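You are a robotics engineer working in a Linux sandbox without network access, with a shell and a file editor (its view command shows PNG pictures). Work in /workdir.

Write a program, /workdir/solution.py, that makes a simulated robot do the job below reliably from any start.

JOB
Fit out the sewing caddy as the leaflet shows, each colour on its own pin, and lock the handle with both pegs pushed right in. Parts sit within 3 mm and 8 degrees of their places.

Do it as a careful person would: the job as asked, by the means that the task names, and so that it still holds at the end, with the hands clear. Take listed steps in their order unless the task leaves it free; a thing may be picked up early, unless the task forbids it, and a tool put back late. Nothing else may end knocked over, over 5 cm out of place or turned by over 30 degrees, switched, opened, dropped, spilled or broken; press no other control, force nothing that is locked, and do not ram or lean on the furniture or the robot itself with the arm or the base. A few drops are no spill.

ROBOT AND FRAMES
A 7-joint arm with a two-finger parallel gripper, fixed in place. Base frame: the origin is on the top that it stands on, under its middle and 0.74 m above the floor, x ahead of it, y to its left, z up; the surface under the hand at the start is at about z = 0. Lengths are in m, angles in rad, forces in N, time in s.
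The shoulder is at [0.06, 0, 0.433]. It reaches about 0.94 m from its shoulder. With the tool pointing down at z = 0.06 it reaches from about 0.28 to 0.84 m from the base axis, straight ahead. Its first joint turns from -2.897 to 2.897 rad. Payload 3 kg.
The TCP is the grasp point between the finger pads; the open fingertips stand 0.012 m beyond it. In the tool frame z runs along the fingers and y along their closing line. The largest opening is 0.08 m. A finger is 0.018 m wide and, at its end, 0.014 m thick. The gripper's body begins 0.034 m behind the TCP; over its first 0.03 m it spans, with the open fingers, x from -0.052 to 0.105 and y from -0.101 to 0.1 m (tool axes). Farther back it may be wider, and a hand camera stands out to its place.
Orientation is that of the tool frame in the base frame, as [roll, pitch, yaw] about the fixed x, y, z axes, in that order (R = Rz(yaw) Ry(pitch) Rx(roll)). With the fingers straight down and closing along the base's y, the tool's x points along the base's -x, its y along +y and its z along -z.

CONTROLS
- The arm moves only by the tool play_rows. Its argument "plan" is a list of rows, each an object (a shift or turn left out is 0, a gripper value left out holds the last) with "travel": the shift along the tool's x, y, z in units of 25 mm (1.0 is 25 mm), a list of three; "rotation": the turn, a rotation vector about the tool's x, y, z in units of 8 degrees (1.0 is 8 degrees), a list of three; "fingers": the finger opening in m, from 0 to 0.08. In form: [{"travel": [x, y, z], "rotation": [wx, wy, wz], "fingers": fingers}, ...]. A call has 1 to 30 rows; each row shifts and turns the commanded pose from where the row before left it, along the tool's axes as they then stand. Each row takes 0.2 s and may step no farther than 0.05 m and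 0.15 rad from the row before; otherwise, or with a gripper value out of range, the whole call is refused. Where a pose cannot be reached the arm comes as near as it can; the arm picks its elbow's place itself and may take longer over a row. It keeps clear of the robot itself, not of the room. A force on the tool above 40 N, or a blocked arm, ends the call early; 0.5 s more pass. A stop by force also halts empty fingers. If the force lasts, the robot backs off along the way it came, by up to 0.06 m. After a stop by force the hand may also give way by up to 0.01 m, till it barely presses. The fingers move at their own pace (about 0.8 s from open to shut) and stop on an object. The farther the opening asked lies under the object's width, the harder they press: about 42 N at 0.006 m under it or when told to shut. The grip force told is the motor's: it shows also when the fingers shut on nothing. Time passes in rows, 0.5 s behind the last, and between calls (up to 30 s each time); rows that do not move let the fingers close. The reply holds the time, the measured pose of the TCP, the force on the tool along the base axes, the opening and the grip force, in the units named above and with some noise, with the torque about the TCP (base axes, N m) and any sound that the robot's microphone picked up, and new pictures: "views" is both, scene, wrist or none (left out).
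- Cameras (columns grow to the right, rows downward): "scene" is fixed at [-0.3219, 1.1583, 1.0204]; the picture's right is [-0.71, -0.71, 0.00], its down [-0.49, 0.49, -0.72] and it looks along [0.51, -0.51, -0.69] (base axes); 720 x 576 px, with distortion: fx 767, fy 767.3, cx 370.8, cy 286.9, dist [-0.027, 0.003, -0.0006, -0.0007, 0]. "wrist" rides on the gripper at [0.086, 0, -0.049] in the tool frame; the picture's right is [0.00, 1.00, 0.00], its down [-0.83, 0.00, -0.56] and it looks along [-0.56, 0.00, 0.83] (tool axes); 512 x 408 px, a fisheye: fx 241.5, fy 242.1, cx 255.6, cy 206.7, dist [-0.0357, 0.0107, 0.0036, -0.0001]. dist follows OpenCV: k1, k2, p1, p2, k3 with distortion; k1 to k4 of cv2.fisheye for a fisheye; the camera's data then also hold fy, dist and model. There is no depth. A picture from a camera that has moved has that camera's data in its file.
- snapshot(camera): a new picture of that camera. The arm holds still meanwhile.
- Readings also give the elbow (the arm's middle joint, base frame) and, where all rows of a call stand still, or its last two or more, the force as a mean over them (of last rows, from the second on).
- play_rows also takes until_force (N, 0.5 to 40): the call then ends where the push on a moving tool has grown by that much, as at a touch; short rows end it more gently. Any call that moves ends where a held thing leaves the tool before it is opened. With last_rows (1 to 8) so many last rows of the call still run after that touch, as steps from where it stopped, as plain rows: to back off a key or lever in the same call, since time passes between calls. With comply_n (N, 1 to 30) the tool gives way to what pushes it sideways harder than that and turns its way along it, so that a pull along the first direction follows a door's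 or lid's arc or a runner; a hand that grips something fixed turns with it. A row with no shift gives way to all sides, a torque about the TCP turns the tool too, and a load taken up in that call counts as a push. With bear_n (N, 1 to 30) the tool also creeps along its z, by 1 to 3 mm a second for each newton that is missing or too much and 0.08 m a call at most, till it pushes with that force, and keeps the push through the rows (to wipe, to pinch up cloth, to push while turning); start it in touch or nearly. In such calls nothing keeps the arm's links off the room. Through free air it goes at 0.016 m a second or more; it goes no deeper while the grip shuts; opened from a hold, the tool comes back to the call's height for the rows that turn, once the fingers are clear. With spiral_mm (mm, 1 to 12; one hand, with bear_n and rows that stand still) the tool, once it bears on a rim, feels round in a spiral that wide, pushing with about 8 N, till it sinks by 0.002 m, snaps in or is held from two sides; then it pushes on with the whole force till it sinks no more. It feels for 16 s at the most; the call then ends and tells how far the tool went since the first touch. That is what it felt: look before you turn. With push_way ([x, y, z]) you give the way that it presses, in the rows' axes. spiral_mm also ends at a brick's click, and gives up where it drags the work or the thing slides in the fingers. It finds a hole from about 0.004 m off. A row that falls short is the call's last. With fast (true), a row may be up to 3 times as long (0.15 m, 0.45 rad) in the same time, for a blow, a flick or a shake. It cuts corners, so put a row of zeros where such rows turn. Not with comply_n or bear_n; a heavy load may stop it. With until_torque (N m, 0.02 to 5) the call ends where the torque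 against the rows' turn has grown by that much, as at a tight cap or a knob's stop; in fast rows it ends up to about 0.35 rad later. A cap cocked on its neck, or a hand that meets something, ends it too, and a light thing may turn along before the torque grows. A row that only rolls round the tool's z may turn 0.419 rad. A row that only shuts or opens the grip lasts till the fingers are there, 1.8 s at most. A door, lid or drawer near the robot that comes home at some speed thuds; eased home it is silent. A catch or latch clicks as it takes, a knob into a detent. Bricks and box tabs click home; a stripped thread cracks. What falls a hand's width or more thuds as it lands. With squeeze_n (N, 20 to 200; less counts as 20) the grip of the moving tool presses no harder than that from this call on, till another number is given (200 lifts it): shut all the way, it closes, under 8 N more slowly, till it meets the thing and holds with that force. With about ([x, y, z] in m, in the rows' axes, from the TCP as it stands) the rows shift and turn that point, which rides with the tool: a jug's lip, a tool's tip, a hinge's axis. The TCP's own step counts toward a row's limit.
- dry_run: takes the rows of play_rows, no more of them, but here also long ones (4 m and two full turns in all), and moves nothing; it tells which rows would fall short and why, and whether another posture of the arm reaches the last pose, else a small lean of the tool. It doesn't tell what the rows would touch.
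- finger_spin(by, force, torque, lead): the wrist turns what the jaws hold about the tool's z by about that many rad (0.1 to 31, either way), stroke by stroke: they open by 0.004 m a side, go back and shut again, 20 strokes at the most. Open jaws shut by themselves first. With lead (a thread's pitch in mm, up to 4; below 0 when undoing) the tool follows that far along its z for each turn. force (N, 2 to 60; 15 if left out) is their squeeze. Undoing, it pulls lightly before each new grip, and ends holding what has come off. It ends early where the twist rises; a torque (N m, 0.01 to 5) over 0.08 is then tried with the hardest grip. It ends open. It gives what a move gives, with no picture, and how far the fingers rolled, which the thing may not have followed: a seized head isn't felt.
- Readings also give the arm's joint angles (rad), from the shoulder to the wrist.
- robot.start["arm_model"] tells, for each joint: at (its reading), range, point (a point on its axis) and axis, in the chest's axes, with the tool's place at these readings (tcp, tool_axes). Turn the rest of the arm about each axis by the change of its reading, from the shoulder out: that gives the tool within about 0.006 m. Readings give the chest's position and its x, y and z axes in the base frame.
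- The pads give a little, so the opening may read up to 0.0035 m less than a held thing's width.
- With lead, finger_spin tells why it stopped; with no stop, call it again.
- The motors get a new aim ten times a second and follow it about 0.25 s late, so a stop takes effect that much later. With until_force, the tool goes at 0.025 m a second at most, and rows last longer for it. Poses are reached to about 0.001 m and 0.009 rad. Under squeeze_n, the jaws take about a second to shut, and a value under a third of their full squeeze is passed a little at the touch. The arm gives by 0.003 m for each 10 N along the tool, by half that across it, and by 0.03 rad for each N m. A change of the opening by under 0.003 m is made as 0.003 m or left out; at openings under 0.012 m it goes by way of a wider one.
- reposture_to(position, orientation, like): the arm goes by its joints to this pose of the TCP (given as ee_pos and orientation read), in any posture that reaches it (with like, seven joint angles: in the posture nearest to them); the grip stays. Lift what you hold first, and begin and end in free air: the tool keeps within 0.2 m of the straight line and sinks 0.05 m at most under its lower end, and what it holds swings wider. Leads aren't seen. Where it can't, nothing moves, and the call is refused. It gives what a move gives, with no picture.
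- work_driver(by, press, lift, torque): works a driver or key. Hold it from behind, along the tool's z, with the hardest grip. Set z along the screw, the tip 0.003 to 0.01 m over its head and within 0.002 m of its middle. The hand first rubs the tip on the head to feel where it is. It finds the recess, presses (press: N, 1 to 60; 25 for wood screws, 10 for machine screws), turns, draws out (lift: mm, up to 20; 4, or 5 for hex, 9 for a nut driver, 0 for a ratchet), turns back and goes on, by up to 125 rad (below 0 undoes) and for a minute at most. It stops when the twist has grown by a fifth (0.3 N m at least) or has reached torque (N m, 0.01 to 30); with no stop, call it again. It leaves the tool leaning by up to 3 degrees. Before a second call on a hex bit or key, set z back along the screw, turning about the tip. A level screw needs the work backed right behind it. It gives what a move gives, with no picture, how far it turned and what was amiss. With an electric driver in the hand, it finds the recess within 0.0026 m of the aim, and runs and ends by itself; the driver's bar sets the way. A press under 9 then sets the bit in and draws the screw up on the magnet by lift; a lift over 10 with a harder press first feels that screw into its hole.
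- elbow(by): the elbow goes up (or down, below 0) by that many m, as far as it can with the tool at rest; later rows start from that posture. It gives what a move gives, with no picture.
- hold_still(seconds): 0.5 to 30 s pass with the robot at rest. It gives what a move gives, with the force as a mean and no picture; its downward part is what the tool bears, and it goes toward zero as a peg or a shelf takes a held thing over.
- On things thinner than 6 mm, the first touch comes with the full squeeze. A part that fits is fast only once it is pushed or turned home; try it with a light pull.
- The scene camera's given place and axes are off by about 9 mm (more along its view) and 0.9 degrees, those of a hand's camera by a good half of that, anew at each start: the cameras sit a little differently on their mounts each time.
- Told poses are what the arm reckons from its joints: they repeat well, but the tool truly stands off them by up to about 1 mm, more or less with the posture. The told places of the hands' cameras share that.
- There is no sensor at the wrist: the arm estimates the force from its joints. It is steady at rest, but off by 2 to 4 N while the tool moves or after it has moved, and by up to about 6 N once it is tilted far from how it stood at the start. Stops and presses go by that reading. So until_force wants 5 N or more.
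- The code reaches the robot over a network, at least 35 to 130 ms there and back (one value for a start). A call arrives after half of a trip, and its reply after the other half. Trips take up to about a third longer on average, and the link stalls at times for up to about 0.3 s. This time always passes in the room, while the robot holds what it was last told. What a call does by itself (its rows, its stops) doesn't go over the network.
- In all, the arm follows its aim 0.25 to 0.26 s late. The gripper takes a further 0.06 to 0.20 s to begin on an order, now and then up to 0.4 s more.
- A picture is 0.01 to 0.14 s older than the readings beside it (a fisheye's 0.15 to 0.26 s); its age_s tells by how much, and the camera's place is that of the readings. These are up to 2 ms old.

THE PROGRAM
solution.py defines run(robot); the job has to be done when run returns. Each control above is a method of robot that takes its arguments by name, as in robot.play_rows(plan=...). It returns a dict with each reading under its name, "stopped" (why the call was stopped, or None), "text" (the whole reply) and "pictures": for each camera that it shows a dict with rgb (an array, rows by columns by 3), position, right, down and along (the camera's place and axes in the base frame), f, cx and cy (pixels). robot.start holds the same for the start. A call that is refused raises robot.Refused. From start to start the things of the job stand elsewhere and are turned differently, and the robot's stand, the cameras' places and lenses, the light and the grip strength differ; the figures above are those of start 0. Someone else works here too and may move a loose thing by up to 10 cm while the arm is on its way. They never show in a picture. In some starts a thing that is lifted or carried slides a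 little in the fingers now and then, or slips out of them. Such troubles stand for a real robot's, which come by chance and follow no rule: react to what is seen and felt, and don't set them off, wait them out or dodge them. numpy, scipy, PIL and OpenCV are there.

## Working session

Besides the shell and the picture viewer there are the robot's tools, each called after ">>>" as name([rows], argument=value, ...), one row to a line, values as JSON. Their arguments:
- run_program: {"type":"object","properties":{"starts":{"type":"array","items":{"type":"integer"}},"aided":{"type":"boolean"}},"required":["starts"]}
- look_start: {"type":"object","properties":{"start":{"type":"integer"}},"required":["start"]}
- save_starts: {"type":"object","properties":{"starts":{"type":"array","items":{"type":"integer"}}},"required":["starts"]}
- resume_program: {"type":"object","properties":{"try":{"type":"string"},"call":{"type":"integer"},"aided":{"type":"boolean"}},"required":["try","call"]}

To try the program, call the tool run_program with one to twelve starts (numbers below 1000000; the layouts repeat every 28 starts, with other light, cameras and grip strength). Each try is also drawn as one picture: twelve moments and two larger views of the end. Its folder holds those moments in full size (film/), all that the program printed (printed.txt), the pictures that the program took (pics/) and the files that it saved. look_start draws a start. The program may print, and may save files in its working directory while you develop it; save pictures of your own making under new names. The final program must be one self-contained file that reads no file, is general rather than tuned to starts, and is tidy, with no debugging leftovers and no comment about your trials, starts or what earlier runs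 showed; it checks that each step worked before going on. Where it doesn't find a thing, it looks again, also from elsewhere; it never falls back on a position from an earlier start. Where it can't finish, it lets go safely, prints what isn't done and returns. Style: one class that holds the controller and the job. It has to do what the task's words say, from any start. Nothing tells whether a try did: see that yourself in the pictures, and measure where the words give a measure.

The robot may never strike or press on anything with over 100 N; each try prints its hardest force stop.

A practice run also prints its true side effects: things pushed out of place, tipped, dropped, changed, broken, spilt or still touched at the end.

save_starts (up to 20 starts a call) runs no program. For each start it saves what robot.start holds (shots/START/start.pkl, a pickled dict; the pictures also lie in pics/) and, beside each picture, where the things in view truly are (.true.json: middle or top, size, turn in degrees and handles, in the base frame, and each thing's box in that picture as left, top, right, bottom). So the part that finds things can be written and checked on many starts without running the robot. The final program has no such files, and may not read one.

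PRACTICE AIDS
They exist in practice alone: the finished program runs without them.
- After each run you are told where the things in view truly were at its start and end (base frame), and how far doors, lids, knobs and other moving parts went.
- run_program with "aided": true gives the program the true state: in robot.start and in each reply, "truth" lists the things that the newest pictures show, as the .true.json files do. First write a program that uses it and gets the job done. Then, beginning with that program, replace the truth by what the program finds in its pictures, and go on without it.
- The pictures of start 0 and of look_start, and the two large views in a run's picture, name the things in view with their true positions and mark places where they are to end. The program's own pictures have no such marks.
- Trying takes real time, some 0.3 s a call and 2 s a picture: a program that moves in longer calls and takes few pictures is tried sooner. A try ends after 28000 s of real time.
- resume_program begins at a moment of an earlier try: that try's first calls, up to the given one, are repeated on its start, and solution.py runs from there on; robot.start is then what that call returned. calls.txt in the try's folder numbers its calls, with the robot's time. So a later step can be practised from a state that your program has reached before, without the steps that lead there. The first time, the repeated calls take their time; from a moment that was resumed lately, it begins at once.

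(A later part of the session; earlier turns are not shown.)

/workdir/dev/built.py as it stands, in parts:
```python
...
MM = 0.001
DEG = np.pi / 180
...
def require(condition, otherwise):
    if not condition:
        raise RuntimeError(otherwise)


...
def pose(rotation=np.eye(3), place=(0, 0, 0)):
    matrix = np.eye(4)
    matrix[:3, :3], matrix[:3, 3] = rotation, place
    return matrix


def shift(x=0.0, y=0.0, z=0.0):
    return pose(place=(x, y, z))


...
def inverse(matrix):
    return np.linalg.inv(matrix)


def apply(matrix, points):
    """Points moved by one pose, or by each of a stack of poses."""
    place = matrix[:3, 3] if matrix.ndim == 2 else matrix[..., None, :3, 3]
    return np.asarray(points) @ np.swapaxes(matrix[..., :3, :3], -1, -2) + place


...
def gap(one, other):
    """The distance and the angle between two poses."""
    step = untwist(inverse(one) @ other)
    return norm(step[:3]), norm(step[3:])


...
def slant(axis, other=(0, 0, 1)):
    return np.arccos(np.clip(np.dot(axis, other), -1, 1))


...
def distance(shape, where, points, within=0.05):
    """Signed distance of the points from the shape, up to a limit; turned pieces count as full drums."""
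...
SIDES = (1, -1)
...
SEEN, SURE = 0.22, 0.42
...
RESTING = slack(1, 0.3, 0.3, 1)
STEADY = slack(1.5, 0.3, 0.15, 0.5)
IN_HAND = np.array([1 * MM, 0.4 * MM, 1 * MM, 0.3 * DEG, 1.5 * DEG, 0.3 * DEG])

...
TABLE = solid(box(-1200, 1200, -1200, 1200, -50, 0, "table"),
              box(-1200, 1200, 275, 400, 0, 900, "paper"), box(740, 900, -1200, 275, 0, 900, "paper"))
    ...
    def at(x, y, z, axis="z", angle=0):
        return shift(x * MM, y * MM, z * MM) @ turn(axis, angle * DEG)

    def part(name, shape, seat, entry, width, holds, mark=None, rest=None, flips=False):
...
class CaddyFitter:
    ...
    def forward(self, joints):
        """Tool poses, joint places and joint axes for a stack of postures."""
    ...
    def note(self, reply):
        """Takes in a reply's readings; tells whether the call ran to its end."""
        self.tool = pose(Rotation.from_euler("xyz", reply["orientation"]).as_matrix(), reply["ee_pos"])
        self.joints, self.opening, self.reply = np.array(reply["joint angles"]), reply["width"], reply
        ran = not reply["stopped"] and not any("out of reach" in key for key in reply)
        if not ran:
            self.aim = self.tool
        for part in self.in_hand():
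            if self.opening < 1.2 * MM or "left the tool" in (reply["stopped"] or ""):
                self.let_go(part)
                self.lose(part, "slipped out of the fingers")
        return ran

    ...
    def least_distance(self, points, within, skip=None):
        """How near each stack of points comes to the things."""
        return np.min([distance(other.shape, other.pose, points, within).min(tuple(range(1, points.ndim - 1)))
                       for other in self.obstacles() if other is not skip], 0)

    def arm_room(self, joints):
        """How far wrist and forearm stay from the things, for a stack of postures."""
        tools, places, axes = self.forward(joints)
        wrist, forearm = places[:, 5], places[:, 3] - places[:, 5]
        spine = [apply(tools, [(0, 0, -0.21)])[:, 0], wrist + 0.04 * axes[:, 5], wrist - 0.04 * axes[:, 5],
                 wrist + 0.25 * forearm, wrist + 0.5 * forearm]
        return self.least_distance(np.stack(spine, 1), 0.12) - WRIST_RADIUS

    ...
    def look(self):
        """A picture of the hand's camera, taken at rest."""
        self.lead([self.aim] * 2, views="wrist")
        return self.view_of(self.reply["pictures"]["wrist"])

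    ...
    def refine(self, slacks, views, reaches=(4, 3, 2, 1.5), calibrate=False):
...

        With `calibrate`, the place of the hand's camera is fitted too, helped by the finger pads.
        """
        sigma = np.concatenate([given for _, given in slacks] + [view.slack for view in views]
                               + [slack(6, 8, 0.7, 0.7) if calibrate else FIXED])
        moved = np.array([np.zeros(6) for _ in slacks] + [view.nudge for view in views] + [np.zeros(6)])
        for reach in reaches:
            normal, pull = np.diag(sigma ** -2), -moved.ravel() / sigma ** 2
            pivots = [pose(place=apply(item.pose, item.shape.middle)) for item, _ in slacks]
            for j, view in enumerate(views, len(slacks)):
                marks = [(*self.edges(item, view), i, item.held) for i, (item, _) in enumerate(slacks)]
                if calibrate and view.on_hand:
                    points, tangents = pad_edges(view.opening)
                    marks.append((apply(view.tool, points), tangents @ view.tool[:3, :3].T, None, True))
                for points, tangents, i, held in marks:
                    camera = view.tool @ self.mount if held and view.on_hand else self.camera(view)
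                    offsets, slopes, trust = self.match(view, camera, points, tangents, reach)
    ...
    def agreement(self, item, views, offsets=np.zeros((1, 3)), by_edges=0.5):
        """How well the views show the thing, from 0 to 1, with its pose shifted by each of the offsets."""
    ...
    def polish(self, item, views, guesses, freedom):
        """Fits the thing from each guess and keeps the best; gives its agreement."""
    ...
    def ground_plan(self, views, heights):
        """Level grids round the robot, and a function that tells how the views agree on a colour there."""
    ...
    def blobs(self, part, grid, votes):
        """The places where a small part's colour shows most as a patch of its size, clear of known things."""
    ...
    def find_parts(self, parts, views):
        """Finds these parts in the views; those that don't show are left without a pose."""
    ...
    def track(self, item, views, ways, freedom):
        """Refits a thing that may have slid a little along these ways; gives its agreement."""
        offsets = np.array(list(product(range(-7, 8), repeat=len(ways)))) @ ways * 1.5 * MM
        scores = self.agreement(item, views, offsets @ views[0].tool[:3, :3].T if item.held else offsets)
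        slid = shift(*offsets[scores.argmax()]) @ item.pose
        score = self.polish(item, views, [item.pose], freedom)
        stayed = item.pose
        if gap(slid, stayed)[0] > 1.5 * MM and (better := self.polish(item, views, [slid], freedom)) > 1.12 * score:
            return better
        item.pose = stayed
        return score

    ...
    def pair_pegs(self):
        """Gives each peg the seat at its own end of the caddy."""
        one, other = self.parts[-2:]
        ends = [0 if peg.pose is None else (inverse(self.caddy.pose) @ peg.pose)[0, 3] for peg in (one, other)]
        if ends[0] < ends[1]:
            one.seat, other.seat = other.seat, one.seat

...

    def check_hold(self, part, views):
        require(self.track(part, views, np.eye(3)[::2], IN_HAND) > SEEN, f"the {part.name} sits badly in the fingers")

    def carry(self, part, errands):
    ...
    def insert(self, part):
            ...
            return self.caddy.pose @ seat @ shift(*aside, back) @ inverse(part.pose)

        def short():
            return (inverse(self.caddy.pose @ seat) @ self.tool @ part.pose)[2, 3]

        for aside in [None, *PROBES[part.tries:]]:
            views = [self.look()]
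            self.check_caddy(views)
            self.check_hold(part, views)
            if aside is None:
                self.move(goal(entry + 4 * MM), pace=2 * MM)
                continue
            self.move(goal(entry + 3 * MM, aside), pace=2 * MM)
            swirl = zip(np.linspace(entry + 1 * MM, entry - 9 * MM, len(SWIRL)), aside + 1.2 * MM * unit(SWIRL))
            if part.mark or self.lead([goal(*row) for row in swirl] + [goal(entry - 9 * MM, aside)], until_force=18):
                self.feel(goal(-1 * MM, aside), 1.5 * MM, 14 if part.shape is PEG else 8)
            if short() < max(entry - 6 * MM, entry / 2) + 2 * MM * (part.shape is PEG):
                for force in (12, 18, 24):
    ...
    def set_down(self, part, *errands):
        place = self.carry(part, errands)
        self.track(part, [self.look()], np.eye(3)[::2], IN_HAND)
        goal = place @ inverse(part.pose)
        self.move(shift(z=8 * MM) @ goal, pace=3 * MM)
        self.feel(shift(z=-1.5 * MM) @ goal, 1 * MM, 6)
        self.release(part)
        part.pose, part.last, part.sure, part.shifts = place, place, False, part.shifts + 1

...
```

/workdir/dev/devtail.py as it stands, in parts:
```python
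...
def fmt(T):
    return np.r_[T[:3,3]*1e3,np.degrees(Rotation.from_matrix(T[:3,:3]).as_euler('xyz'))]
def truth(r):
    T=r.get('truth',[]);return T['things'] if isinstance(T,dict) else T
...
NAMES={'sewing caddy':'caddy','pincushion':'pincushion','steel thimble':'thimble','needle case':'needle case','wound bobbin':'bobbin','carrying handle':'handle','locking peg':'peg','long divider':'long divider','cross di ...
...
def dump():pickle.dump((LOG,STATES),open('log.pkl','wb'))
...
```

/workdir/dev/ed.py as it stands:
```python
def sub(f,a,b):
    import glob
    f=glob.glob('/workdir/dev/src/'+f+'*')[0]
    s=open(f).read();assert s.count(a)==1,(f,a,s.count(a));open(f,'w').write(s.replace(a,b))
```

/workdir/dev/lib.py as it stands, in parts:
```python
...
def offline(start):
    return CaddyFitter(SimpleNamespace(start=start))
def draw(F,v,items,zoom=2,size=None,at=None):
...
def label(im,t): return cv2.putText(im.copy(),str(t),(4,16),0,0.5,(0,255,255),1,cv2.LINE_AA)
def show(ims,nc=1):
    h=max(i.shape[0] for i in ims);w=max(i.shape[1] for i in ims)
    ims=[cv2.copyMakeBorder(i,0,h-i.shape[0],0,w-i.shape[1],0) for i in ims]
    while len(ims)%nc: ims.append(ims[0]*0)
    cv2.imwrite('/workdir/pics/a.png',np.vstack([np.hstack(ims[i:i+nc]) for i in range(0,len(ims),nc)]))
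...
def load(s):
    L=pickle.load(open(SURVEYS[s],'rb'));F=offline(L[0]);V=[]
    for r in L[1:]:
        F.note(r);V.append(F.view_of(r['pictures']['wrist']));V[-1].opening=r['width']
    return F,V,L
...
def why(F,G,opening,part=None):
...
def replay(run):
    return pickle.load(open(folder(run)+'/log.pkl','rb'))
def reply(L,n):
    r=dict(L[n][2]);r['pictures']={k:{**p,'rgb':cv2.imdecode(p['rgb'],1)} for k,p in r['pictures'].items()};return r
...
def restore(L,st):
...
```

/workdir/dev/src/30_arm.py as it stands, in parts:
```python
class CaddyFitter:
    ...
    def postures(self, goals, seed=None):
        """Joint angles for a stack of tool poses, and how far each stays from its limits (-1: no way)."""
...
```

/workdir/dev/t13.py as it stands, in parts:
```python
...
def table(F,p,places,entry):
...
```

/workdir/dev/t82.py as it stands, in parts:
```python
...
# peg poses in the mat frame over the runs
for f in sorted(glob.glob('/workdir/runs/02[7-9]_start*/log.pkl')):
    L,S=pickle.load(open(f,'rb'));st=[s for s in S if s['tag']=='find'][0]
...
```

```bash
cd /workdir/dev; cat > t84.py <<'E'
from lib import *
L,S=replay('029_238')
F,V,it=restore(L,S[197]);p=it[0]
print(L[540][2]['text'][:600])
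print('tool',fmt(inverse(F.mat.pose)@F.tool),'peg',fmt(inverse(F.mat.pose)@p.pose),'rel',fmt(inverse(p.pose)@F.tool),F.opening)
print(why(F,F.tool,F.opening), F.arm_room(F.joints[None]))
print(why(F,F.tool@shift(z=.004),F.opening),len(L[540][1]['plan']))
for r in L[540][1]['plan'][:2]:print(r)
print(fmt(inverse(p.pose)@pose(Rotation.from_euler('xyz',L[539][2]['orientation']).as_matrix(),L[539][2]['ee_pos'])))
F,V,it=restore(L,S[196]);show([draw(F,V[0],it+[F.rests],2)])
E
OMP_NUM_THREADS=1 python t84.py
```

```text
time: 1373.0
ee_pos: [0.2596, -0.1591, 0.0355]
orientation: [-2.878, -0.058, 0.012]
wrist_force: [-1.3, 1.9, 1.8]
torque: [-0.46, -0.26, 0.15]
width: 0.025
gripper_force: 0.0
joint angles: [-0.513, 0.6, -0.026, 2.662, 1.676, 0.271, 0.895]
elbow: [0.274, -0.1232, 0.647]
joints allow a turn about the tool's z of: [1.222, -4.538]
chest position: [-0.0, -0.0002, 0.4331]
chest axes: [[1.0, 0.0, 0.0], [0.0, 1.0, 0.0], [0.0, 0.0, 1.0]]
stopped in row 18: the force on the tool changed by as much as was asked; the commanded pose now lies on the row's line, as far along as the tool got
tool [ 237.88 -200.67   35.83 -164.92   -3.39 -179.36] peg [ 199.   -203.82   27.1   179.35   86.52  179.89] rel [-11.07   2.8   38.3  -30.62  89.87 -45.75] 0.025
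m0.19 q4 2.85 tips/rests 1@[-5 12 12] [0.06]
m0.20 q4 2.84 tips/rests -1@[ 9 12 12] 19
{'travel': [0.0, -0.0, 0.076471], 'rotation': [0.0, -0.0, -0.0]}
{'travel': [0.0, 0.0, 0.076471], 'rotation': [0.0, -0.0, -0.0]}
[-38.71  10.29  38.13 -30.62  89.87 -45.75]
```

View /workdir/pics/a.png

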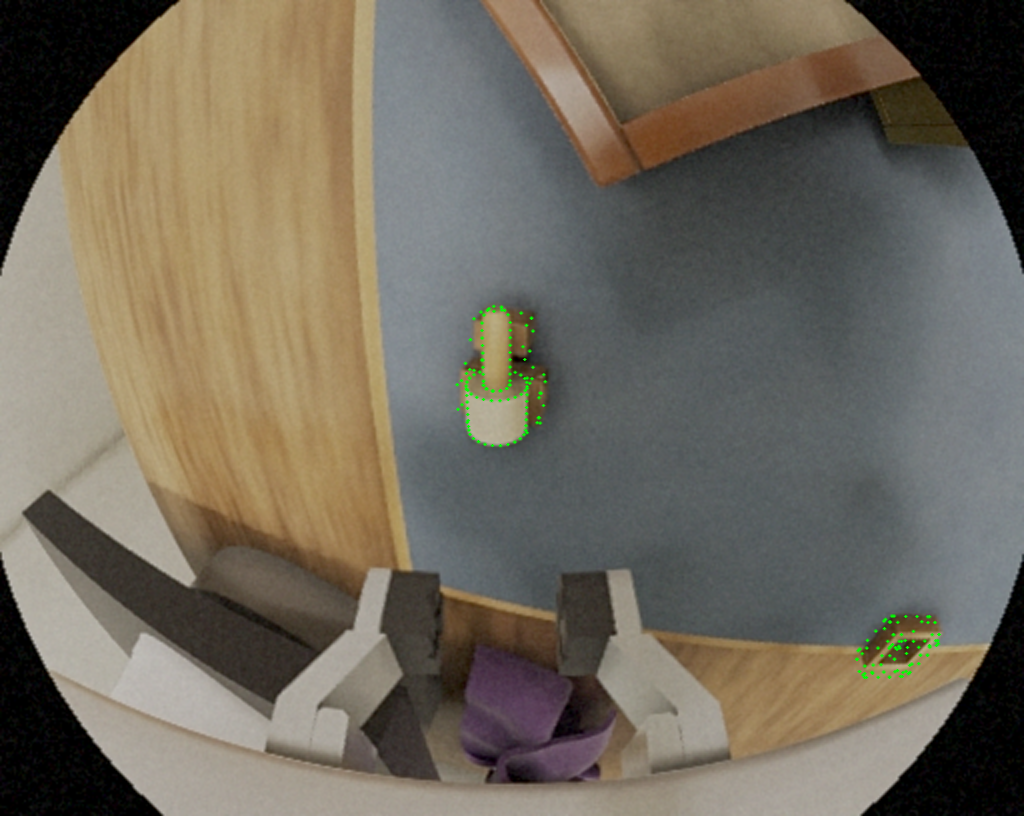

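```bash
cd /workdir/dev; grep -n -B6 -A12 "blocked" /workdir/runs/029_start235/trace.txt | head -44 | cut -c1-190; cat > t85.py <<'E'
from lib import *
L,S=replay('029_235')
st=[s for s in S if s['call']<=292][-1]
F,V,it=restore(L,st)
M=inverse(F.mat.pose)
for n in range(288,298):
    name,kw,r=L[n]
    if 'ee_pos' not in r:print(n,name,r);continue
    q=np.array(r['joint angles']);T,P,A=F.forward(q[None])
    print(n,name,q,'elbow',apply(M,P[0,3])*1e3,'wrist',apply(M,P[0,5])*1e3,'room %.0f'%(F.arm_room(q[None])[0]*1e3),np.array(kw.get('like',[])),(r['stopped'] or '')[:90])
print(F.pivots,F.axes,F.home)
E
OMP_NUM_THREADS=1 python t85.py
```

```text
178-  search thimble #273 t696 s111
179-    found s112 cpu 3
180-      thimble 0.44 err[ 0.  -0.4 -0.6] tilt 89/92
181-  plan thimble cpu 1 None
182-  plan thimble cpu 32 cost 16.4 hold [  7.   0.  17. 180.  50.   0.] pick cost 4.3 tilt 39 errand 10.5
183-  take thimble #289 t728 s113
184:      #292 reposture_to the arm was blocked (forearm on something outside); the commanded pose  F [-0.5, 0.1, 1.0]
185-    FAIL the arm was held up
186-  recover #292 t768
187:      #294 play_rows stopped in row 8: the arm was blocked; the commanded pose is now the m  F [-0.9, 0.7, 0.0]
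188-== thimble #294 t771 s114
189-  plan thimble cpu 1 None
190-  plan thimble cpu 33 cost 16.6 hold [  7.   0.  17. 180.  50.   0.] pick cost 4.4 tilt 39 errand 10.5
191-  take thimble #294 t771 s115
192:      #296 reposture_to the arm was blocked (forearm on something outside); the commanded pose  F [-0.6, 0.8, 0.2]
193-    FAIL the arm was held up
194-  recover #296 t804
195-== thimble #298 t808 s116
196-  plan thimble cpu 1 None
197-  plan thimble cpu 33 cost 17.0 hold [  7.   0.  17. 180.  50.   0.] pick cost 4.7 tilt 39 errand 10.5
198-  take thimble #298 t808 s117
199:      #300 reposture_to the arm was blocked (forearm on something outside); the commanded pose  F [-1.1, 0.0, 0.2]
200-    FAIL the arm was held up
201-  recover #300 t842
202-== thimble #300 t842 s118
203-  plan thimble cpu 1 None
204-  plan thimble cpu 22 cost 16.8 hold [  7.   0.  17. 180.  50.   0.] pick cost 4.5 tilt 39 errand 10.5
205-  take thimble #300 t842 s119
206:      #302 reposture_to the arm was blocked (forearm on something outside); the commanded pose  F [-0.7, -0.3, 1.1]
207-    FAIL the arm was held up
208-  recover #302 t875
209-== thimble #302 t875 s120
210-  plan thimble cpu 1 None
211-  plan thimble cpu 27 cost 17.6 hold [  7.   0.  17. 180.  50.   0.] pick cost 5.4 tilt 39 errand 10.5
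212-  take thimble #302 t875 s121
213:      #304 reposture_to the arm was blocked (forearm on something outside); the commanded pose  F [-1.0, 0.1, 1.1]
214-    FAIL the arm was held up
215-  recover #304 t909
216-== thimble #304 t909 s122
217-  plan thimble cpu 1 None
218-  plan thimble cpu 31 cost 18.1 hold [  7.   0.  17. 180.  50.   0.] pick cost 5.7 tilt 39 errand 10.5
219-  take thimble #304 t909 s123
220:      #306 reposture_to the arm was blocked (forearm on something outside); the commanded pose  F [-0.5, 1.2, 0.2]
221-    FAIL the arm was held up
288 play_rows [ 0.94  0.35 -0.49  2.73 -0.47  0.22  1.24] elbow [ 380.56 -221.78  706.07] wrist [377.67 -86.67 337.33] room 58 [] 
289 play_rows [ 0.94  0.35 -0.49  2.73 -0.47  0.22  1.24] elbow [ 380.56 -221.78  706.07] wrist [377.67 -86.67 337.33] room 58 [] 
290 play_rows [ 0.94  0.35 -0.49  2.73 -0.47  0.22  1.24] elbow [ 380.56 -221.78  706.07] wrist [377.67 -86.67 337.33] room 58 [] 
291 play_rows [ 0.97  0.23 -0.53  2.76 -0.5   0.32  1.24] elbow [ 408.3  -242.64  725.66] wrist [378.22 -87.03 366.34] room 58 [] 
292 reposture_to [-0.91  0.56  0.87  2.92 -0.14  0.11  1.46] elbow [ 629.75 -174.77  671.98] wrist [ 473.22 -136.74  313.81] room 55 [-1.51  0.74  1.07  2.97 -0.17  0.06  1.35] the arm was blocked (forearm on something outside); the commanded pose is now the measured
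293 play_rows [-0.91  0.56  0.87  2.92 -0.14  0.11  1.46] elbow [ 629.75 -174.77  671.98] wrist [ 473.22 -136.74  313.81] room 55 [] 
294 play_rows [-1.09  0.51  1.03  2.93 -0.13  0.2   1.45] elbow [ 635.86 -204.9   689.06] wrist [ 480.7  -131.76  335.78] room 45 [] stopped in row 8: the arm was blocked; the commanded pose is now the measured one
295 play_rows [-1.09  0.51  1.03  2.93 -0.13  0.2   1.45] elbow [ 635.86 -204.9   689.06] wrist [ 480.7  -131.76  335.78] room 45 [] 
296 reposture_to [-1.07  0.49  1.05  2.94 -0.01  0.18  1.36] elbow [ 627.02 -204.1   693.1 ] wrist [ 473.78 -133.06  338.55] room 42 [-1.26  0.88  0.8   2.87 -0.13 -0.08  1.22] the arm was blocked (forearm on something outside); the commanded pose is now the measured
297 play_rows [-1.06  0.49  1.05  2.94 -0.01  0.18  1.36] elbow [ 626.87 -203.97  693.1 ] wrist [ 473.56 -133.08  338.55] room 42 [] 
[[ 0.06 -0.    0.43]
 [ 0.06 -0.    0.43]
 [ 0.03 -0.01  0.75]
 [ 0.11  0.02  0.76]
 [ 0.43  0.13  0.56]
 [ 0.43  0.13  0.56]
 [ 0.51  0.16  0.45]] [[ 0.    0.    1.  ]
 [-0.3   0.95  0.  ]
 [-0.1  -0.03  0.99]
 [-0.34  0.94 -0.  ]
 [ 0.7   0.25 -0.67]
 [-0.34  0.94 -0.  ]
 [-0.   -0.   -1.  ]] [ 0.31 -0.1   0.04  2.41  0.01  0.83  0.35]
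```

```bash
cd /workdir/dev; cat > t86.py <<'E'
from lib import *
L,S=replay('029_235')
st=[s for s in S if s['call']<=292][-1]
F,V,it=restore(L,st)
M=inverse(F.mat.pose)
def pts(F,q):
    T,P,A=F.forward(q);e,w=P[:,3],P[:,5];ax=A[:,4];root=w+ax*((e-w)*ax).sum(1,keepdims=True)
    return np.stack([e+.05*A[:,3],e-.05*A[:,3],root,P[:,2],(root+w)/2],1)
for n in (292,294,296,300,302,304,306):
    q=np.array(L[n][2]['joint angles']);print(n,740-apply(M,pts(F,q[None])[0])[:,0]*1e3)
# nearest approach in the other runs
for f in sorted(glob.glob('/workdir/runs/02[7-9]_start*/log.pkl')):
    L,S=pickle.load(open(f,'rb'));F=offline(reply(L,0));M=inverse(S[-1]['things'][0]['pose'])
    Q=np.array([r['joint angles'] for _,_,r in L if 'ee_pos' in r]);P=apply(M,pts(F,Q).reshape(-1,3)).reshape(len(Q),-1,3)*1e3
    print(f.split('/')[3],'side',(740-P[...,0]).min(0).round(),'back',(275-P[...,1]).min(0).round(),'max|q3| %.2f'%abs(Q[:,2]).max())
E
OMP_NUM_THREADS=1 python t86.py
```

```text
292 [155.56  64.95 105.73 106.83 186.26]
294 [149.26  59.01  97.11 103.74 178.21]
296 [158.53  67.43 108.97 110.03 187.59]
300 [164.23  71.91 111.48 118.48 183.65]
302 [159.97  68.15 106.51 114.75 180.5 ]
304 [162.48  70.47 109.7  116.05 183.27]
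306 [162.47  70.48 109.39 115.98 182.85]
027_start21 side [200. 112. 133. 144. 211.] back [401. 382. 321. 459. 236.] max|q3| 1.54
027_start22 side [319. 232. 297. 239. 324.] back [420. 382. 327. 450. 327.] max|q3| 1.11
027_start24 side [309. 231. 304. 219. 315.] back [431. 384. 335. 467. 331.] max|q3| 0.67
027_start25 side [172. 123. 169.  98. 250.] back [328. 354. 268. 383. 291.] max|q3| 1.42
027_start26 side [363. 284. 370. 274. 405.] back [492. 417. 403. 492. 363.] max|q3| 0.20
027_start27 side [273. 245. 313. 185. 375.] back [413. 381. 320. 448. 313.] max|q3| 1.25
028_start203 side [315. 228. 229. 305. 213.] back [359. 381. 295. 433. 273.] max|q3| 0.69
028_start208 side [238. 167. 211. 151. 214.] back [361. 360. 278. 422. 293.] max|q3| 1.10
028_start216 side [316. 218. 253. 255. 252.] back [377. 383. 304. 444. 333.] max|q3| 0.99
028_start222 side [164.  81.  93. 123. 165.] back [362. 360. 302. 432. 257.] max|q3| 1.00
029_start228 side [278. 189. 255. 187. 292.] back [412. 365. 316. 442. 327.] max|q3| 0.70
029_start229 side [128.  58.  85.  81. 190.] back [379. 351. 301. 419. 328.] max|q3| 1.56
029_start230 side [261. 168. 185. 233. 185.] back [372. 366. 306. 435. 308.] max|q3| 2.04
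029_start232 side [215. 135. 165. 146. 168.] back [343. 332. 259. 385. 308.] max|q3| 1.44
029_start234 side [262. 168. 187. 236. 180.] back [363. 382. 296. 435. 294.] max|q3| 1.32
029_start235 side [126.  53.  94.  58. 175.] back [321. 346. 259. 378. 326.] max|q3| 1.39
029_start238 side [275. 178. 208. 222. 186.] back [401. 366. 311. 440. 286.] max|q3| 0.97
029_start239 side [269. 173. 220. 217. 272.] back [388. 363. 301. 434. 332.] max|q3| 0.92
029_start240 side [285. 189. 256. 209. 292.] back [437. 384. 341. 464. 331.] max|q3| 0.72
```

```bash
cd /workdir/dev; cat > t87.py <<'E'
from lib import *
for f in sorted(glob.glob('/workdir/runs/02*_start*/log.pkl')):
    L,S=pickle.load(open(f,'rb'));F=offline(reply(L,0))
    for k,st in enumerate(S):
        if st['tag']=='lose' and L[st['call']][2].get('width',1)<.04 and ('left the tool' in (L[st['call']][2].get('stopped') or '') or L[st['call']][2]['width']<.0012) and S[k-1]['tag']!='take':
            i=st['items'][0];n=st['call'];g=max(m for m in range(n) if L[m][0]=='play_rows' and L[m][1]['plan'][0].get('fingers')==0)
            nx=[s for s in S[k:] if s['tag']=='find' and i in s['items']]
            P=nx[0]['things'][i]['pose'] if nx else None
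            d=(np.array(L[n][2]['ee_pos'])-L[g][2]['ee_pos'])*1e3
            print(f.split('/')[3],F.things[i].name,L[n][0],'moved',d.round(),'dt %.1f'%(L[n][2]['time']-L[g][2]['time']),'->',None if P is None else (((apply(P,F.things[i].shape.middle)-L[g][2]['ee_pos'])*1e3).round(),round(np.degrees(slant(P[:3,2])))))
E
OMP_NUM_THREADS=1 python t87.py; grep -c "^END" /workdir/runs/02*/trace.txt | wc -l
```

```text
027_start21 needle case reposture_to moved [ 44.   2. 112.] dt 7.0 -> (array([  33., -165.,  -51.]), 90)
028_start203 long divider play_rows moved [-1. -0. 23.] dt 1.9 -> (array([-266.,  161.,  -18.]), 1)
028_start203 long divider play_rows moved [-266.  161.   -1.] dt 51.1 -> (array([  2.,  -0., -18.]), 2)
028_start203 yellow reel play_rows moved [ -0.  -0. 126.] dt 8.0 -> (array([ -3.,   1., -16.]), 180)
028_start203 thimble play_rows moved [  0.  -0. 258.] dt 8.8 -> None
029_start229 orange reel play_rows moved [-0.  0. 97.] dt 7.0 -> (array([  0.,   1., -17.]), 0)
029_start229 thimble reposture_to moved [ 37.  12. 122.] dt 8.4 -> (array([-33.,  36., -11.]), 89)
029_start230 long divider play_rows moved [ -1.   1. 104.] dt 9.3 -> (array([237.,  99., -18.]), 1)
029_start230 cross divider play_rows moved [ 33. 168.  -2.] dt 103.3 -> (array([ 23., 176., -17.]), 2)
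029_start230 cross divider play_rows moved [-40.   4.   0.] dt 55.5 -> (array([-207.,  -46.,  -16.]), 1)
029_start230 needle case play_rows moved [  1.   0. 128.] dt 6.0 -> (array([116., 131.,   0.]), 93)
029_start230 long divider play_rows moved [221. -91.  21.] dt 117.5 -> (array([276., -92.,   1.]), 2)
029_start230 long divider play_rows moved [-7.  2.  0.] dt 67.7 -> (array([ 55.,  -1., -20.]), 2)
029_start230 long divider play_rows moved [-32.  -0.   0.] dt 54.1 -> (array([ 62.,  -2., -20.]), 2)
029_start230 long divider play_rows moved [34. -0. -0.] dt 61.0 -> (array([ 94.,  -3., -20.]), 2)
029_start230 long divider play_rows moved [-2. -0.  1.] dt 61.0 -> (array([ 60.,  -2., -20.]), 2)
029_start230 long divider play_rows moved [ 0. -0.  0.] dt 61.5 -> (array([ 62.,  -2., -20.]), 2)
029_start230 long divider play_rows moved [1. 1. 0.] dt 54.6 -> (array([ 62.,  -2., -20.]), 2)
029_start230 long divider play_rows moved [-2. -1. -0.] dt 50.2 -> (array([279., 263., -21.]), 0)
029_start230 long divider play_rows moved [219. 264.  -0.] dt 67.6 -> None
029_start232 purple reel play_rows moved [ 0.  1. 99.] dt 9.6 -> (array([ 86.,  31., -29.]), 90)
029_start232 peg play_rows moved [ -48. -127.   58.] dt 9.9 -> (array([-12., -97.,  -6.]), 92)
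029_start234 cross divider play_rows moved [-0.  1. 28.] dt 2.6 -> (array([  0., -13., -16.]), 1)
029_start234 orange reel play_rows moved [ 1.  0. 35.] dt 3.0 -> (array([ -2., -26.,  -6.]), 90)
029_start238 peg play_rows moved [-111.   48.  -85.] dt 1085.6 -> None
33
```

```bash
cd /workdir/dev; cp -r src /tmp/src_ctx9; cat ed.py; cat > e1.py <<'E'
from ed import sub
sub('12_',"cream=(0.44, -0.74, 0.9, 0.12, 0.19, 1))","cream=(0.42, -0.66, 1.05, 0.16, 0.25, 0.7))")
sub('20_',"""((38, 5), (38, 7.5), (41, 5), (41, 7.5), (40, 9.5))], ("cream", 32))
          for s in SIDES]]""","""((38, 5), (38, 7.5), (41, 5), (41, 7.5), (40, 9.5))], ("cream", 32),
               rest=at(200 * s, -203.5, 28, "y", 90 * s)) for s in SIDES]]""")
sub('45_',"""            part.pose = None if part.mark else self.mat.pose @ part.rest
        views""","""            part.pose = None if part.rest is None else self.mat.pose @ part.rest
        views""")
sub('45_',"""        self.find_parts(self.parts, views)
        self.pair_pegs()""","""        for peg in self.parts[-2:]:
            peg.last = self.mat.pose @ peg.rest
        self.find_parts(self.parts, views)
        self.pair_pegs()""")
sub('15_',"WRIST_RADIUS = 0.062\n","WRIST_RADIUS, ELBOW_RADIUS = 0.062, 0.085\n")
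sub('30_','''        return (self.arm_room(swing).min() > room
                and self.least''','''        elbow = self.elbow_room(swing)
        return (self.arm_room(swing).min() > room and elbow.min() > min(elbow[0] - 3 * MM, 0)
                and self.least''')
sub('30_','''    def rate(self''','''    def elbow_room(self, joints):
        """How far the elbow stays from the walls, for a stack of postures."""
        _, places, axes = self.forward(joints)
        elbow, wrist = places[:, 3], places[:, 5]
        hump = wrist + axes[:, 4] * ((elbow - wrist) * axes[:, 4]).sum(1, keepdims=True)
        knobs = np.stack([elbow + 0.06 * axes[:, 3], elbow - 0.06 * axes[:, 3], hump], 1)
        walls = np.eye(4) if self.table.pose is None else self.table.pose
        return distance(TABLE, walls, knobs, 0.2).min(1) - ELBOW_RADIUS if self.table.pose is not None else 0 * joints[:, 0] + 1

    def rate(self''')
sub('30_',"""(margin > 0.025) & (self.arm_room(last) > 0),""","""(margin > 0.025) & (self.arm_room(last) > 0) & (self.elbow_room(last) > 0),""")
E
python e1.py; grep -n "def least_distance" -A6 src/30_arm.py
```

```text
def sub(f,a,b):
    import glob
    f=glob.glob('/workdir/dev/src/'+f+'*')[0]
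    s=open(f).read();assert s.count(a)==1,(f,a,s.count(a));open(f,'w').write(s.replace(a,b))
189:    def least_distance(self, points, within, skip=None):
190-        """How near each stack of points comes to the things."""
191-        return np.min([distance(other.shape, other.pose, points, within).min(tuple(range(1, points.ndim - 1)))
192-                       for other in self.obstacles() if other is not skip], 0)
193-
194-    def arm_room(self, joints):
195-        """How far wrist and forearm stay from the things, for a stack of postures."""
```

```bash
cd /workdir/dev; cat > e1.py <<'E'
from ed import sub
sub('45_',"None if part.rest is None else self.mat.pose","None if part.mark else self.mat.pose")
sub('30_','''        knobs = np.stack([elbow + 0.06 * axes[:, 3], elbow - 0.06 * axes[:, 3], hump], 1)
        walls = np.eye(4) if self.table.pose is None else self.table.pose
        return distance(TABLE, walls, knobs, 0.2).min(1) - ELBOW_RADIUS if self.table.pose is not None else 0 * joints[:, 0] + 1
''','''        knobs = np.stack([elbow + 0.06 * axes[:, 3], elbow - 0.06 * axes[:, 3], hump], 1)
        return self.least_distance(knobs, 0.12) - ELBOW_RADIUS
''')
sub('30_',"How far the elbow stays from the walls","How far the elbow stays from the things")
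sub('30_',"""            cost[free] += np.where((margin > 0.025) & (self.arm_room(last) > 0) & (self.elbow_room(last) > 0),
                                   30 * np.maximum(0.35 - margin, 0) ** 2 + 4 * (margin < 0.08), np.inf)""",
"""            room = np.min([self.arm_room(last), self.elbow_room(last), self.elbow_room(joints[free])], 0)
            cost[free] += np.where((margin > 0.025) & (room > 0),
                                   30 * np.maximum(0.35 - margin, 0) ** 2 + 4 * (margin < 0.08), np.inf)""")
E
python e1.py; cat > t88.py <<'E'
"""pegs on all survey logs"""
from lib import *
fs=sorted(glob.glob('/workdir/runs/02[7-9]_start*/log.pkl'))[int(sys.argv[1])::2]
for f in fs:
    L,S=pickle.load(open(f,'rb'));st=[s for s in S if s['tag']=='find'][0];F,V,_=restore(L,st);P=F.parts[-2:];old=[p.pose for p in P]
    for p in P:p.pose=None
    plan=F.ground_plan(V,np.array([12,25,45,70])*MM);B=list(F.blobs(P[0],*plan))
    for p in P:p.last=F.mat.pose@p.rest
    t=time.time();F.find_parts(P,V)
    heads=[None if p.pose is None else apply(p.pose,(0,0,.032)) for p in P]
    print(f.split('/')[3][9:],['%.2f'%F.agreement(p,V)[0] if p.pose is not None else None for p in P],'moved',[None if p.pose is None else round(min([gap(p.pose,o)[0]*1e3 for o in old if o is not None]+[999]),1) for p in P],
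      'blobs',' '.join('%.2f'%s+'*'*any(h is not None and norm((pl-h)[:2])<.015 for h in heads) for pl,s in B),'%.0fs'%(time.time()-t))
E
(OMP_NUM_THREADS=1 python t88.py 0 > /tmp/o0 & OMP_NUM_THREADS=1 python t88.py 1 > /tmp/o1; wait); cat /tmp/o0 /tmp/o1
```

```text
21 ['0.41', '0.41'] moved [np.float64(0.2), np.float64(0.0)] blobs 0.48* 0.38* 0.22 0.18 0.14 30s
24 ['0.44', '0.30'] moved [np.float64(0.0), np.float64(423.4)] blobs 0.51* 0.50* 0.21 0.17 0.16 24s
26 ['0.44', '0.38'] moved [np.float64(0.8), np.float64(0.0)] blobs 0.39* 0.38* 0.28 0.17 0.15 17s
203 ['0.44', '0.27'] moved [np.float64(0.0), np.float64(0.1)] blobs 0.48* 0.24 0.21* 0.15 0.15 19s
216 ['0.46', '0.32'] moved [np.float64(0.0), np.float64(0.0)] blobs 0.51* 0.37 0.33* 0.31 0.17 19s
228 ['0.41', '0.37'] moved [np.float64(0.0), np.float64(0.0)] blobs 0.54* 0.41* 0.26 0.17 0.14 28s
230 ['0.41', '0.40'] moved [np.float64(0.0), np.float64(0.0)] blobs 0.38* 0.34* 0.17 0.17 0.17 29s
234 ['0.38', '0.34'] moved [np.float64(0.1), np.float64(0.0)] blobs 0.57* 0.37* 0.25 0.19 0.17 28s
238 ['0.34', '0.32'] moved [999, 999] blobs 0.22 0.20 0.20* 0.17* 0.17 29s
240 ['0.44', '0.32'] moved [np.float64(0.1), np.float64(0.0)] blobs 0.53* 0.48* 0.20 0.17 0.13 21s
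22 ['0.40', '0.25'] moved [np.float64(0.1), np.float64(0.2)] blobs 0.36* 0.23 0.20* 0.20 0.17 31s
25 ['0.43', '0.43'] moved [np.float64(0.0), np.float64(0.0)] blobs 0.44* 0.38* 0.25 0.19 0.18 12s
27 ['0.35', '0.32'] moved [np.float64(0.0), np.float64(2.5)] blobs 0.49* 0.36* 0.30 0.26 0.18 29s
208 ['0.39', '0.41'] moved [np.float64(0.0), np.float64(0.0)] blobs 0.41* 0.29* 0.28 0.19 0.12 31s
222 ['0.44', '0.37'] moved [np.float64(0.2), np.float64(0.0)] blobs 0.41* 0.37* 0.33 0.27 0.20 17s
229 ['0.31', '0.27'] moved [np.float64(0.0), np.float64(0.0)] blobs 0.32 0.32* 0.24* 0.17 0.15 26s
232 ['0.37', '0.34'] moved [np.float64(0.1), np.float64(0.1)] blobs 0.52* 0.41* 0.34 0.19 0.18 28s
235 ['0.38', '0.35'] moved [np.float64(0.0), np.float64(0.1)] blobs 0.53* 0.35* 0.28 0.18 0.17 26s
239 ['0.40', '0.39'] moved [np.float64(1.6), np.float64(0.0)] blobs 0.35 0.34* 0.30* 0.24 0.23 30s
```

```bash
cd /workdir/dev; cat > e1.py <<'E'
from ed import sub
sub('15_',"IN_HAND = np.array([1 * MM, 0.4 * MM, 1 * MM, 0.3 * DEG, 1.5 * DEG, 0.3 * DEG])","IN_HAND = np.array([0.1 * MM, 0.4 * MM, 0.1 * MM, 0.3 * DEG, 1.5 * DEG, 0.3 * DEG])")
sub('40_',"pivots = [pose(place=apply(item.pose, item.shape.middle)) for item, _ in slacks]","pivots = [pose(place=apply(item.pose, item.shape.middle) * (not item.held)) for item, _ in slacks]")
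sub('42_',"""        if gap(slid, stayed)[0] > 1.5 * MM and (better := self.polish(item, views, [slid], freedom)) > 1.12 * score:
            return better
""","""        if gap(slid, stayed)[0] > 1.5 * MM:
            if (better := self.polish(item, views, [slid], np.maximum(freedom, RESTING))) > 1.12 * score:
                return better
""")
sub('60_',"""    def check_hold(self, part, views):
        require(self.track(part, views, np.eye(3)[::2], IN_HAND) > SEEN, f"the {part.name} sits badly in the fingers")
""","""    def track_held(self, part, views):
        \"\"\"Refits the held part, which is likeliest to have slid downward; gives its agreement.\"\"\"
        sliding = np.r_[np.abs(self.tool[2, :3]) * (1, 0, 1) * MM, 0, 0, 0]
        return self.track(part, views, np.eye(3)[::2], IN_HAND + sliding)
""")
sub('60_',"            self.check_hold(part, views)\n","""            require(self.track_held(part, views) > SEEN, f"the {part.name} sits badly in the fingers")\n""")
sub('60_',"        self.track(part, [self.look()], np.eye(3)[::2], IN_HAND)\n","        self.track_held(part, [self.look()])\n")
E
python e1.py; cat > t89.py <<'E'
"""in-hand tracking redone"""
from lib import *
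rows=[]
for f in sorted(glob.glob('/workdir/runs/02[7-9]_start*/log.pkl'))[int(sys.argv[1])::2]:
    L,S=pickle.load(open(f,'rb'));prev=None
    if '230' in f:continue
    for k,st in enumerate(S):
        if st['tag']=='insert':prev=st;n=0;cur=st['things'][st['items'][0]]['pose']
        if st['tag']=='track' and prev is not None and st['items']==prev['items'] and st['things'][st['items'][0]]['held'] and n<2:
            F,V,(it,)=restore(L,st);old=it.pose;it.pose=cur;sc=F.track_held(it,V);cur=it.pose;n+=1
            r=L[st['views'][0][0]][2];tool=V[0].tool
            T=[t for t in truth(r) if NAMES.get(t['name'])==it.name]
            if not T or n<2:continue
            C=[apply(tool@p,it.shape.middle) for p in (prev['things'][st['items'][0]]['pose'],old,cur)]
            t=min(T,key=lambda t:norm(C[0]-t['centre']))
            cad=[t for t in truth(r) if t['name']=='sewing caddy']
            ce=apply(st['things'][4]['pose'],(0,0,.033))-cad[0]['centre'] if cad else 0
            E=[(c-t['centre']-ce)@tool[:3,:3]*1e3 for c in C]
            if norm(E[0])<50:rows.append((f.split('/')[3],k,it.name,E,sc))
pickle.dump(rows,open('/tmp/inhand%s.pkl'%sys.argv[1],'wb'))
E
cat > t89b.py <<'E'
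import pickle,numpy as np
np.set_printoptions(precision=1,suppress=True,linewidth=200)
rows=pickle.load(open('/tmp/inhand0.pkl','rb'))+pickle.load(open('/tmp/inhand1.pkl','rb'))
for nm in ['long','cross','reel','pincushion','thimble','needle','bobbin','handle','peg']:
    R=[r for r in rows if nm in r[2]];E=np.array([r[3] for r in R])
    print(nm,len(R),'p80 grip/old/new',*np.percentile(abs(E),80,axis=0),'max x',abs(E[:,:,0]).max(0),'min score %.2f'%min(r[4] for r in R))
for r in rows:
    if abs(r[3][2][0])>1.5 or abs(r[3][2][2])>2:print(r[0],r[1],r[2],*r[3],'%.2f'%r[4])
E
(OMP_NUM_THREADS=1 python t89.py 0 & OMP_NUM_THREADS=1 python t89.py 1; wait); python t89b.py
```

```text
long 18 p80 grip/old/new [0.6 0.4 0.8] [1.  0.4 0.9] [0.7 0.4 0.7] max x [1.  1.5 1.1] min score 0.46
cross 34 p80 grip/old/new [0.9 0.5 1.1] [0.7 0.5 1. ] [0.8 0.5 1.1] max x [2.  1.9 3.4] min score 0.21
reel 98 p80 grip/old/new [0.7 0.5 0.6] [0.7 0.5 0.8] [0.4 0.5 0.6] max x [1.5 1.2 1.1] min score 0.54
pincushion 15 p80 grip/old/new [0.5 0.4 0.6] [0.9 0.5 1.4] [0.7 0.5 1.3] max x [1.3 1.  1. ] min score 0.41
thimble 13 p80 grip/old/new [0.7 0.4 0.5] [2.4 0.5 2.4] [0.9 0.5 1.3] max x [1.  3.  3.3] min score 0.43
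needle 13 p80 grip/old/new [0.5 0.4 0.6] [0.6 0.5 1. ] [0.4 0.5 0.8] max x [0.9 1.2 1. ] min score 0.42
bobbin 15 p80 grip/old/new [0.7 0.7 0.8] [0.6 0.6 0.7] [0.8 0.5 0.6] max x [1.4 1.5 1.5] min score 0.30
handle 11 p80 grip/old/new [0.5 0.5 0.5] [0.4 0.4 0.6] [0.5 0.4 0.6] max x [1.1 1.  1. ] min score 0.45
peg 11 p80 grip/old/new [0.9 0.7 1.3] [1.5 0.8 1.4] [0.8 0.8 0.9] max x [4.5 2.5 1.6] min score 0.30
029_start228 125 thimble [ 0.   0.7 -0.5] [ 3.   0.7 -3.2] [ 3.3  0.6 -3.4] 0.44
029_start234 229 peg [-4.5 -1.  -1.7] [-1.4 -1.1  0.4] [-1.6 -1.1  0.5] 0.48
027_start25 154 needle case [-0.6 -0.5 -2.2] [ 0.3 -0.6 -2.7] [ 0.4 -0.6 -2.7] 0.53
028_start208 37 cross divider [-0.7  1.   1.2] [-1.3  0.9 -0. ] [-3.4  1.5  0.5] 0.55
029_start235 37 cross divider [-1.1  0.6  0.9] [-1.8 -0.2 -1. ] [-2.6 -0.1 -3.5] 0.21
029_start239 214 peg [-0.9  2.   4.3] [-2.5  2.5  4.3] [-0.7  2.4  3.1] 0.30
```

```bash
cd /workdir/dev; sed -n '/== cross/,$p' /workdir/runs/028_start208/trace.txt | grep -v "track caddy" | awk '/s3[0-9]|s4[0-2]|plan|width|release/' | head -22 | cut -c1-140; echo; grep -B4 -A6 " s214" /workdir/runs/029_start239/trace.txt | grep -v "track caddy"| cut -c1-140; cat > t90.py <<'E'
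from lib import *
ims=[]
for run,k in (('028_208',37),('029_235',37),('029_239',214),('029_228',125)):
    L,S=replay(run);F,V,it=restore(L,S[k]);ims.append(label(draw(F,V[0],it,1.25),run))
show(ims,2)
E
OMP_NUM_THREADS=1 python t90.py
```

```text
  plan cross divider cpu 0 cost 0.2 hold [ 18.   0.  33. 180.   0.   0.] pick cost 0.2 tilt 1 errand 0.0
    width 5.3 force 31.8
    release #77 t201 off [0.5 0.6 0.2] F [-1.4, -0.6, -0.7]
  plan cross divider cpu 1 None
  plan cross divider cpu 3 cost 4.7 hold [ 60.   0.  33. 180.  20.   0.] pick cost 2.4 tilt 21 errand 0.0
  plan handle cpu 2 cost 12.3 hold [   0.    0.  118. -140.   -8.   -6.] pick cost 2.6 tilt 40 errand 7.0
    width 21.4 force 31.9
    release #97 t257 off [208.7 -17.3  76.4] F [-3.8, -1.3, 1.0]
== cross divider #112 t286 s30
  plan cross divider cpu 3 cost 4.7 hold [ 60.   0.  33. 180.  20.   0.] pick cost 2.4 tilt 21 errand 0.0
  take cross divider #112 t286 s31
    track cross divider  0.60 err[ 0.9  0.1 -1. ] tilt 1/0 dyaw 0.1 s32
    width 5.6 force 32.3
  insert cross divider #120 t312 s33
    track cross divider held 0.48 err[-1.   0.4  0.7] tilt 0/1 dyaw 0.5 s35
    track cross divider held 0.48 err[-1.1  0.6  0.4] tilt 0/1 dyaw -0.1 s37
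    release #129 t337 off [0.9 0.3 0.1] F [-2.2, 2.4, 4.4]
    seat cross divider 0.52 [0.5 0.1 1.4] err[ 0.1  0.7 -0.2] tilt 1/0 dyaw -0.3 s39
== red reel #136 t351 s40
  plan red reel cpu 0 cost 0.4 hold [  0.   0.  42. 180.   0.   0.] pick cost 0.4 tilt 0 errand 0.0
  take red reel #136 t351 s41
    track red reel  0.69 err[ 0.  -0.1 -0.4] tilt 0/0 s42

      REFUSED reposture_to it found no way there; nothing moved
    track peg held 0.36 err[0.5 0.7 0.6] tilt 92/17 s212
    track peg held 0.37 err[-0.5  0.9  0.4] tilt 92/17 s214
      #568 play_rows stopped in row 9: the force on the tool changed by as much as was aske  F [1.4, 0.8, -0.6]
    track peg held 0.36 err[ 0.1  0.5 -0.3] tilt 93/18 s216
      #572 play_rows stopped in row 6: the force on the tool changed by as much as was aske  F [0.5, 0.8, 0.9]
    track peg held 0.36 err[-0.3  1.1 -0.3] tilt 93/19 s218
```

View /workdir/pics/a.png

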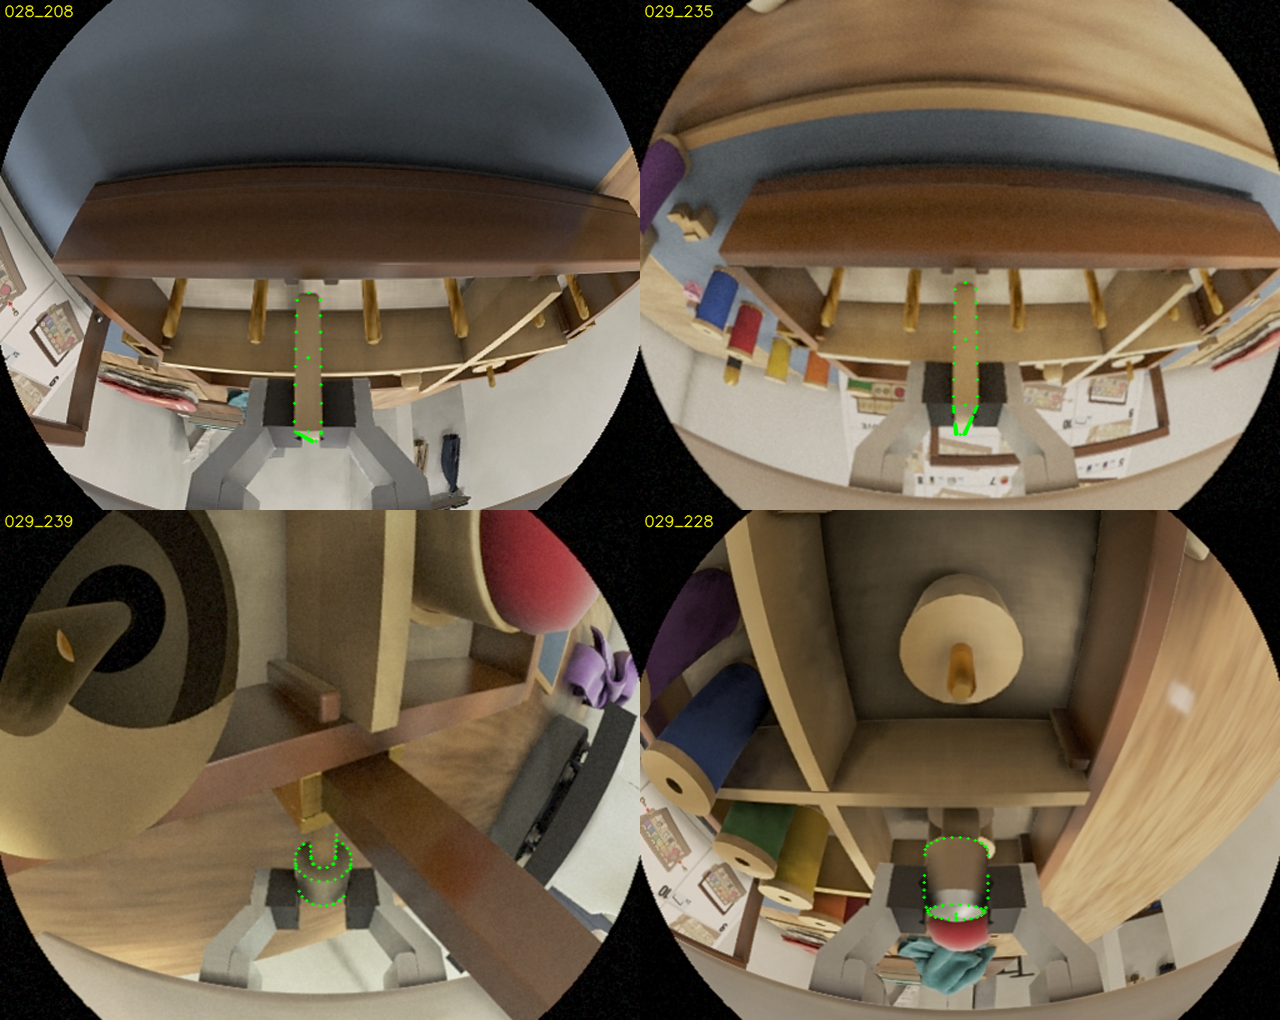

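```bash
cd /workdir/dev; cat > t91.py <<'E'
from lib import *
ims=[]
for run in ('029_228','029_240','028_222','029_232','029_234','029_239'):
    L,S=replay(run)
    k=[k for k,s in enumerate(S) if s['tag']=='insert' and s['items']==[16]][0]
    F,V,(it,)=restore(L,S[k+2]);r=L[V[0].lens['call']][2];t=[t for t in truth(r) if 'thimble' in t['name']][0]
    it.pose=S[k]['things'][16]['pose'];print(t['size'],t['tilt'],L[S[k]['call']][2]['width'],((apply(V[0].tool@it.pose,it.shape.middle)-t['centre'])@V[0].tool[:3,:3]*1e3))
    ims.append(label(draw(F,V[0],[it],4,400,apply(V[0].tool@it.pose,it.shape.middle)),run))
show(ims,3)
E
OMP_NUM_THREADS=1 python t91.py
```

```text
[0.021, 0.021, 0.023] 1 0.0192 [ 0.77 -0.82  0.29]
[0.021, 0.021, 0.023] 0 0.0189 [-0.45 -0.21 -0.5 ]
[0.021, 0.021, 0.023] 0 0.0191 [-0.09 -0.46  0.01]
[0.021, 0.021, 0.023] 0 0.019 [-0.69  0.13  0.06]
[0.021, 0.021, 0.023] 1 0.0186 [-0.62  0.3  -0.11]
[0.021, 0.021, 0.023] 0 0.019 [-0.69 -0.52 -0.94]
```

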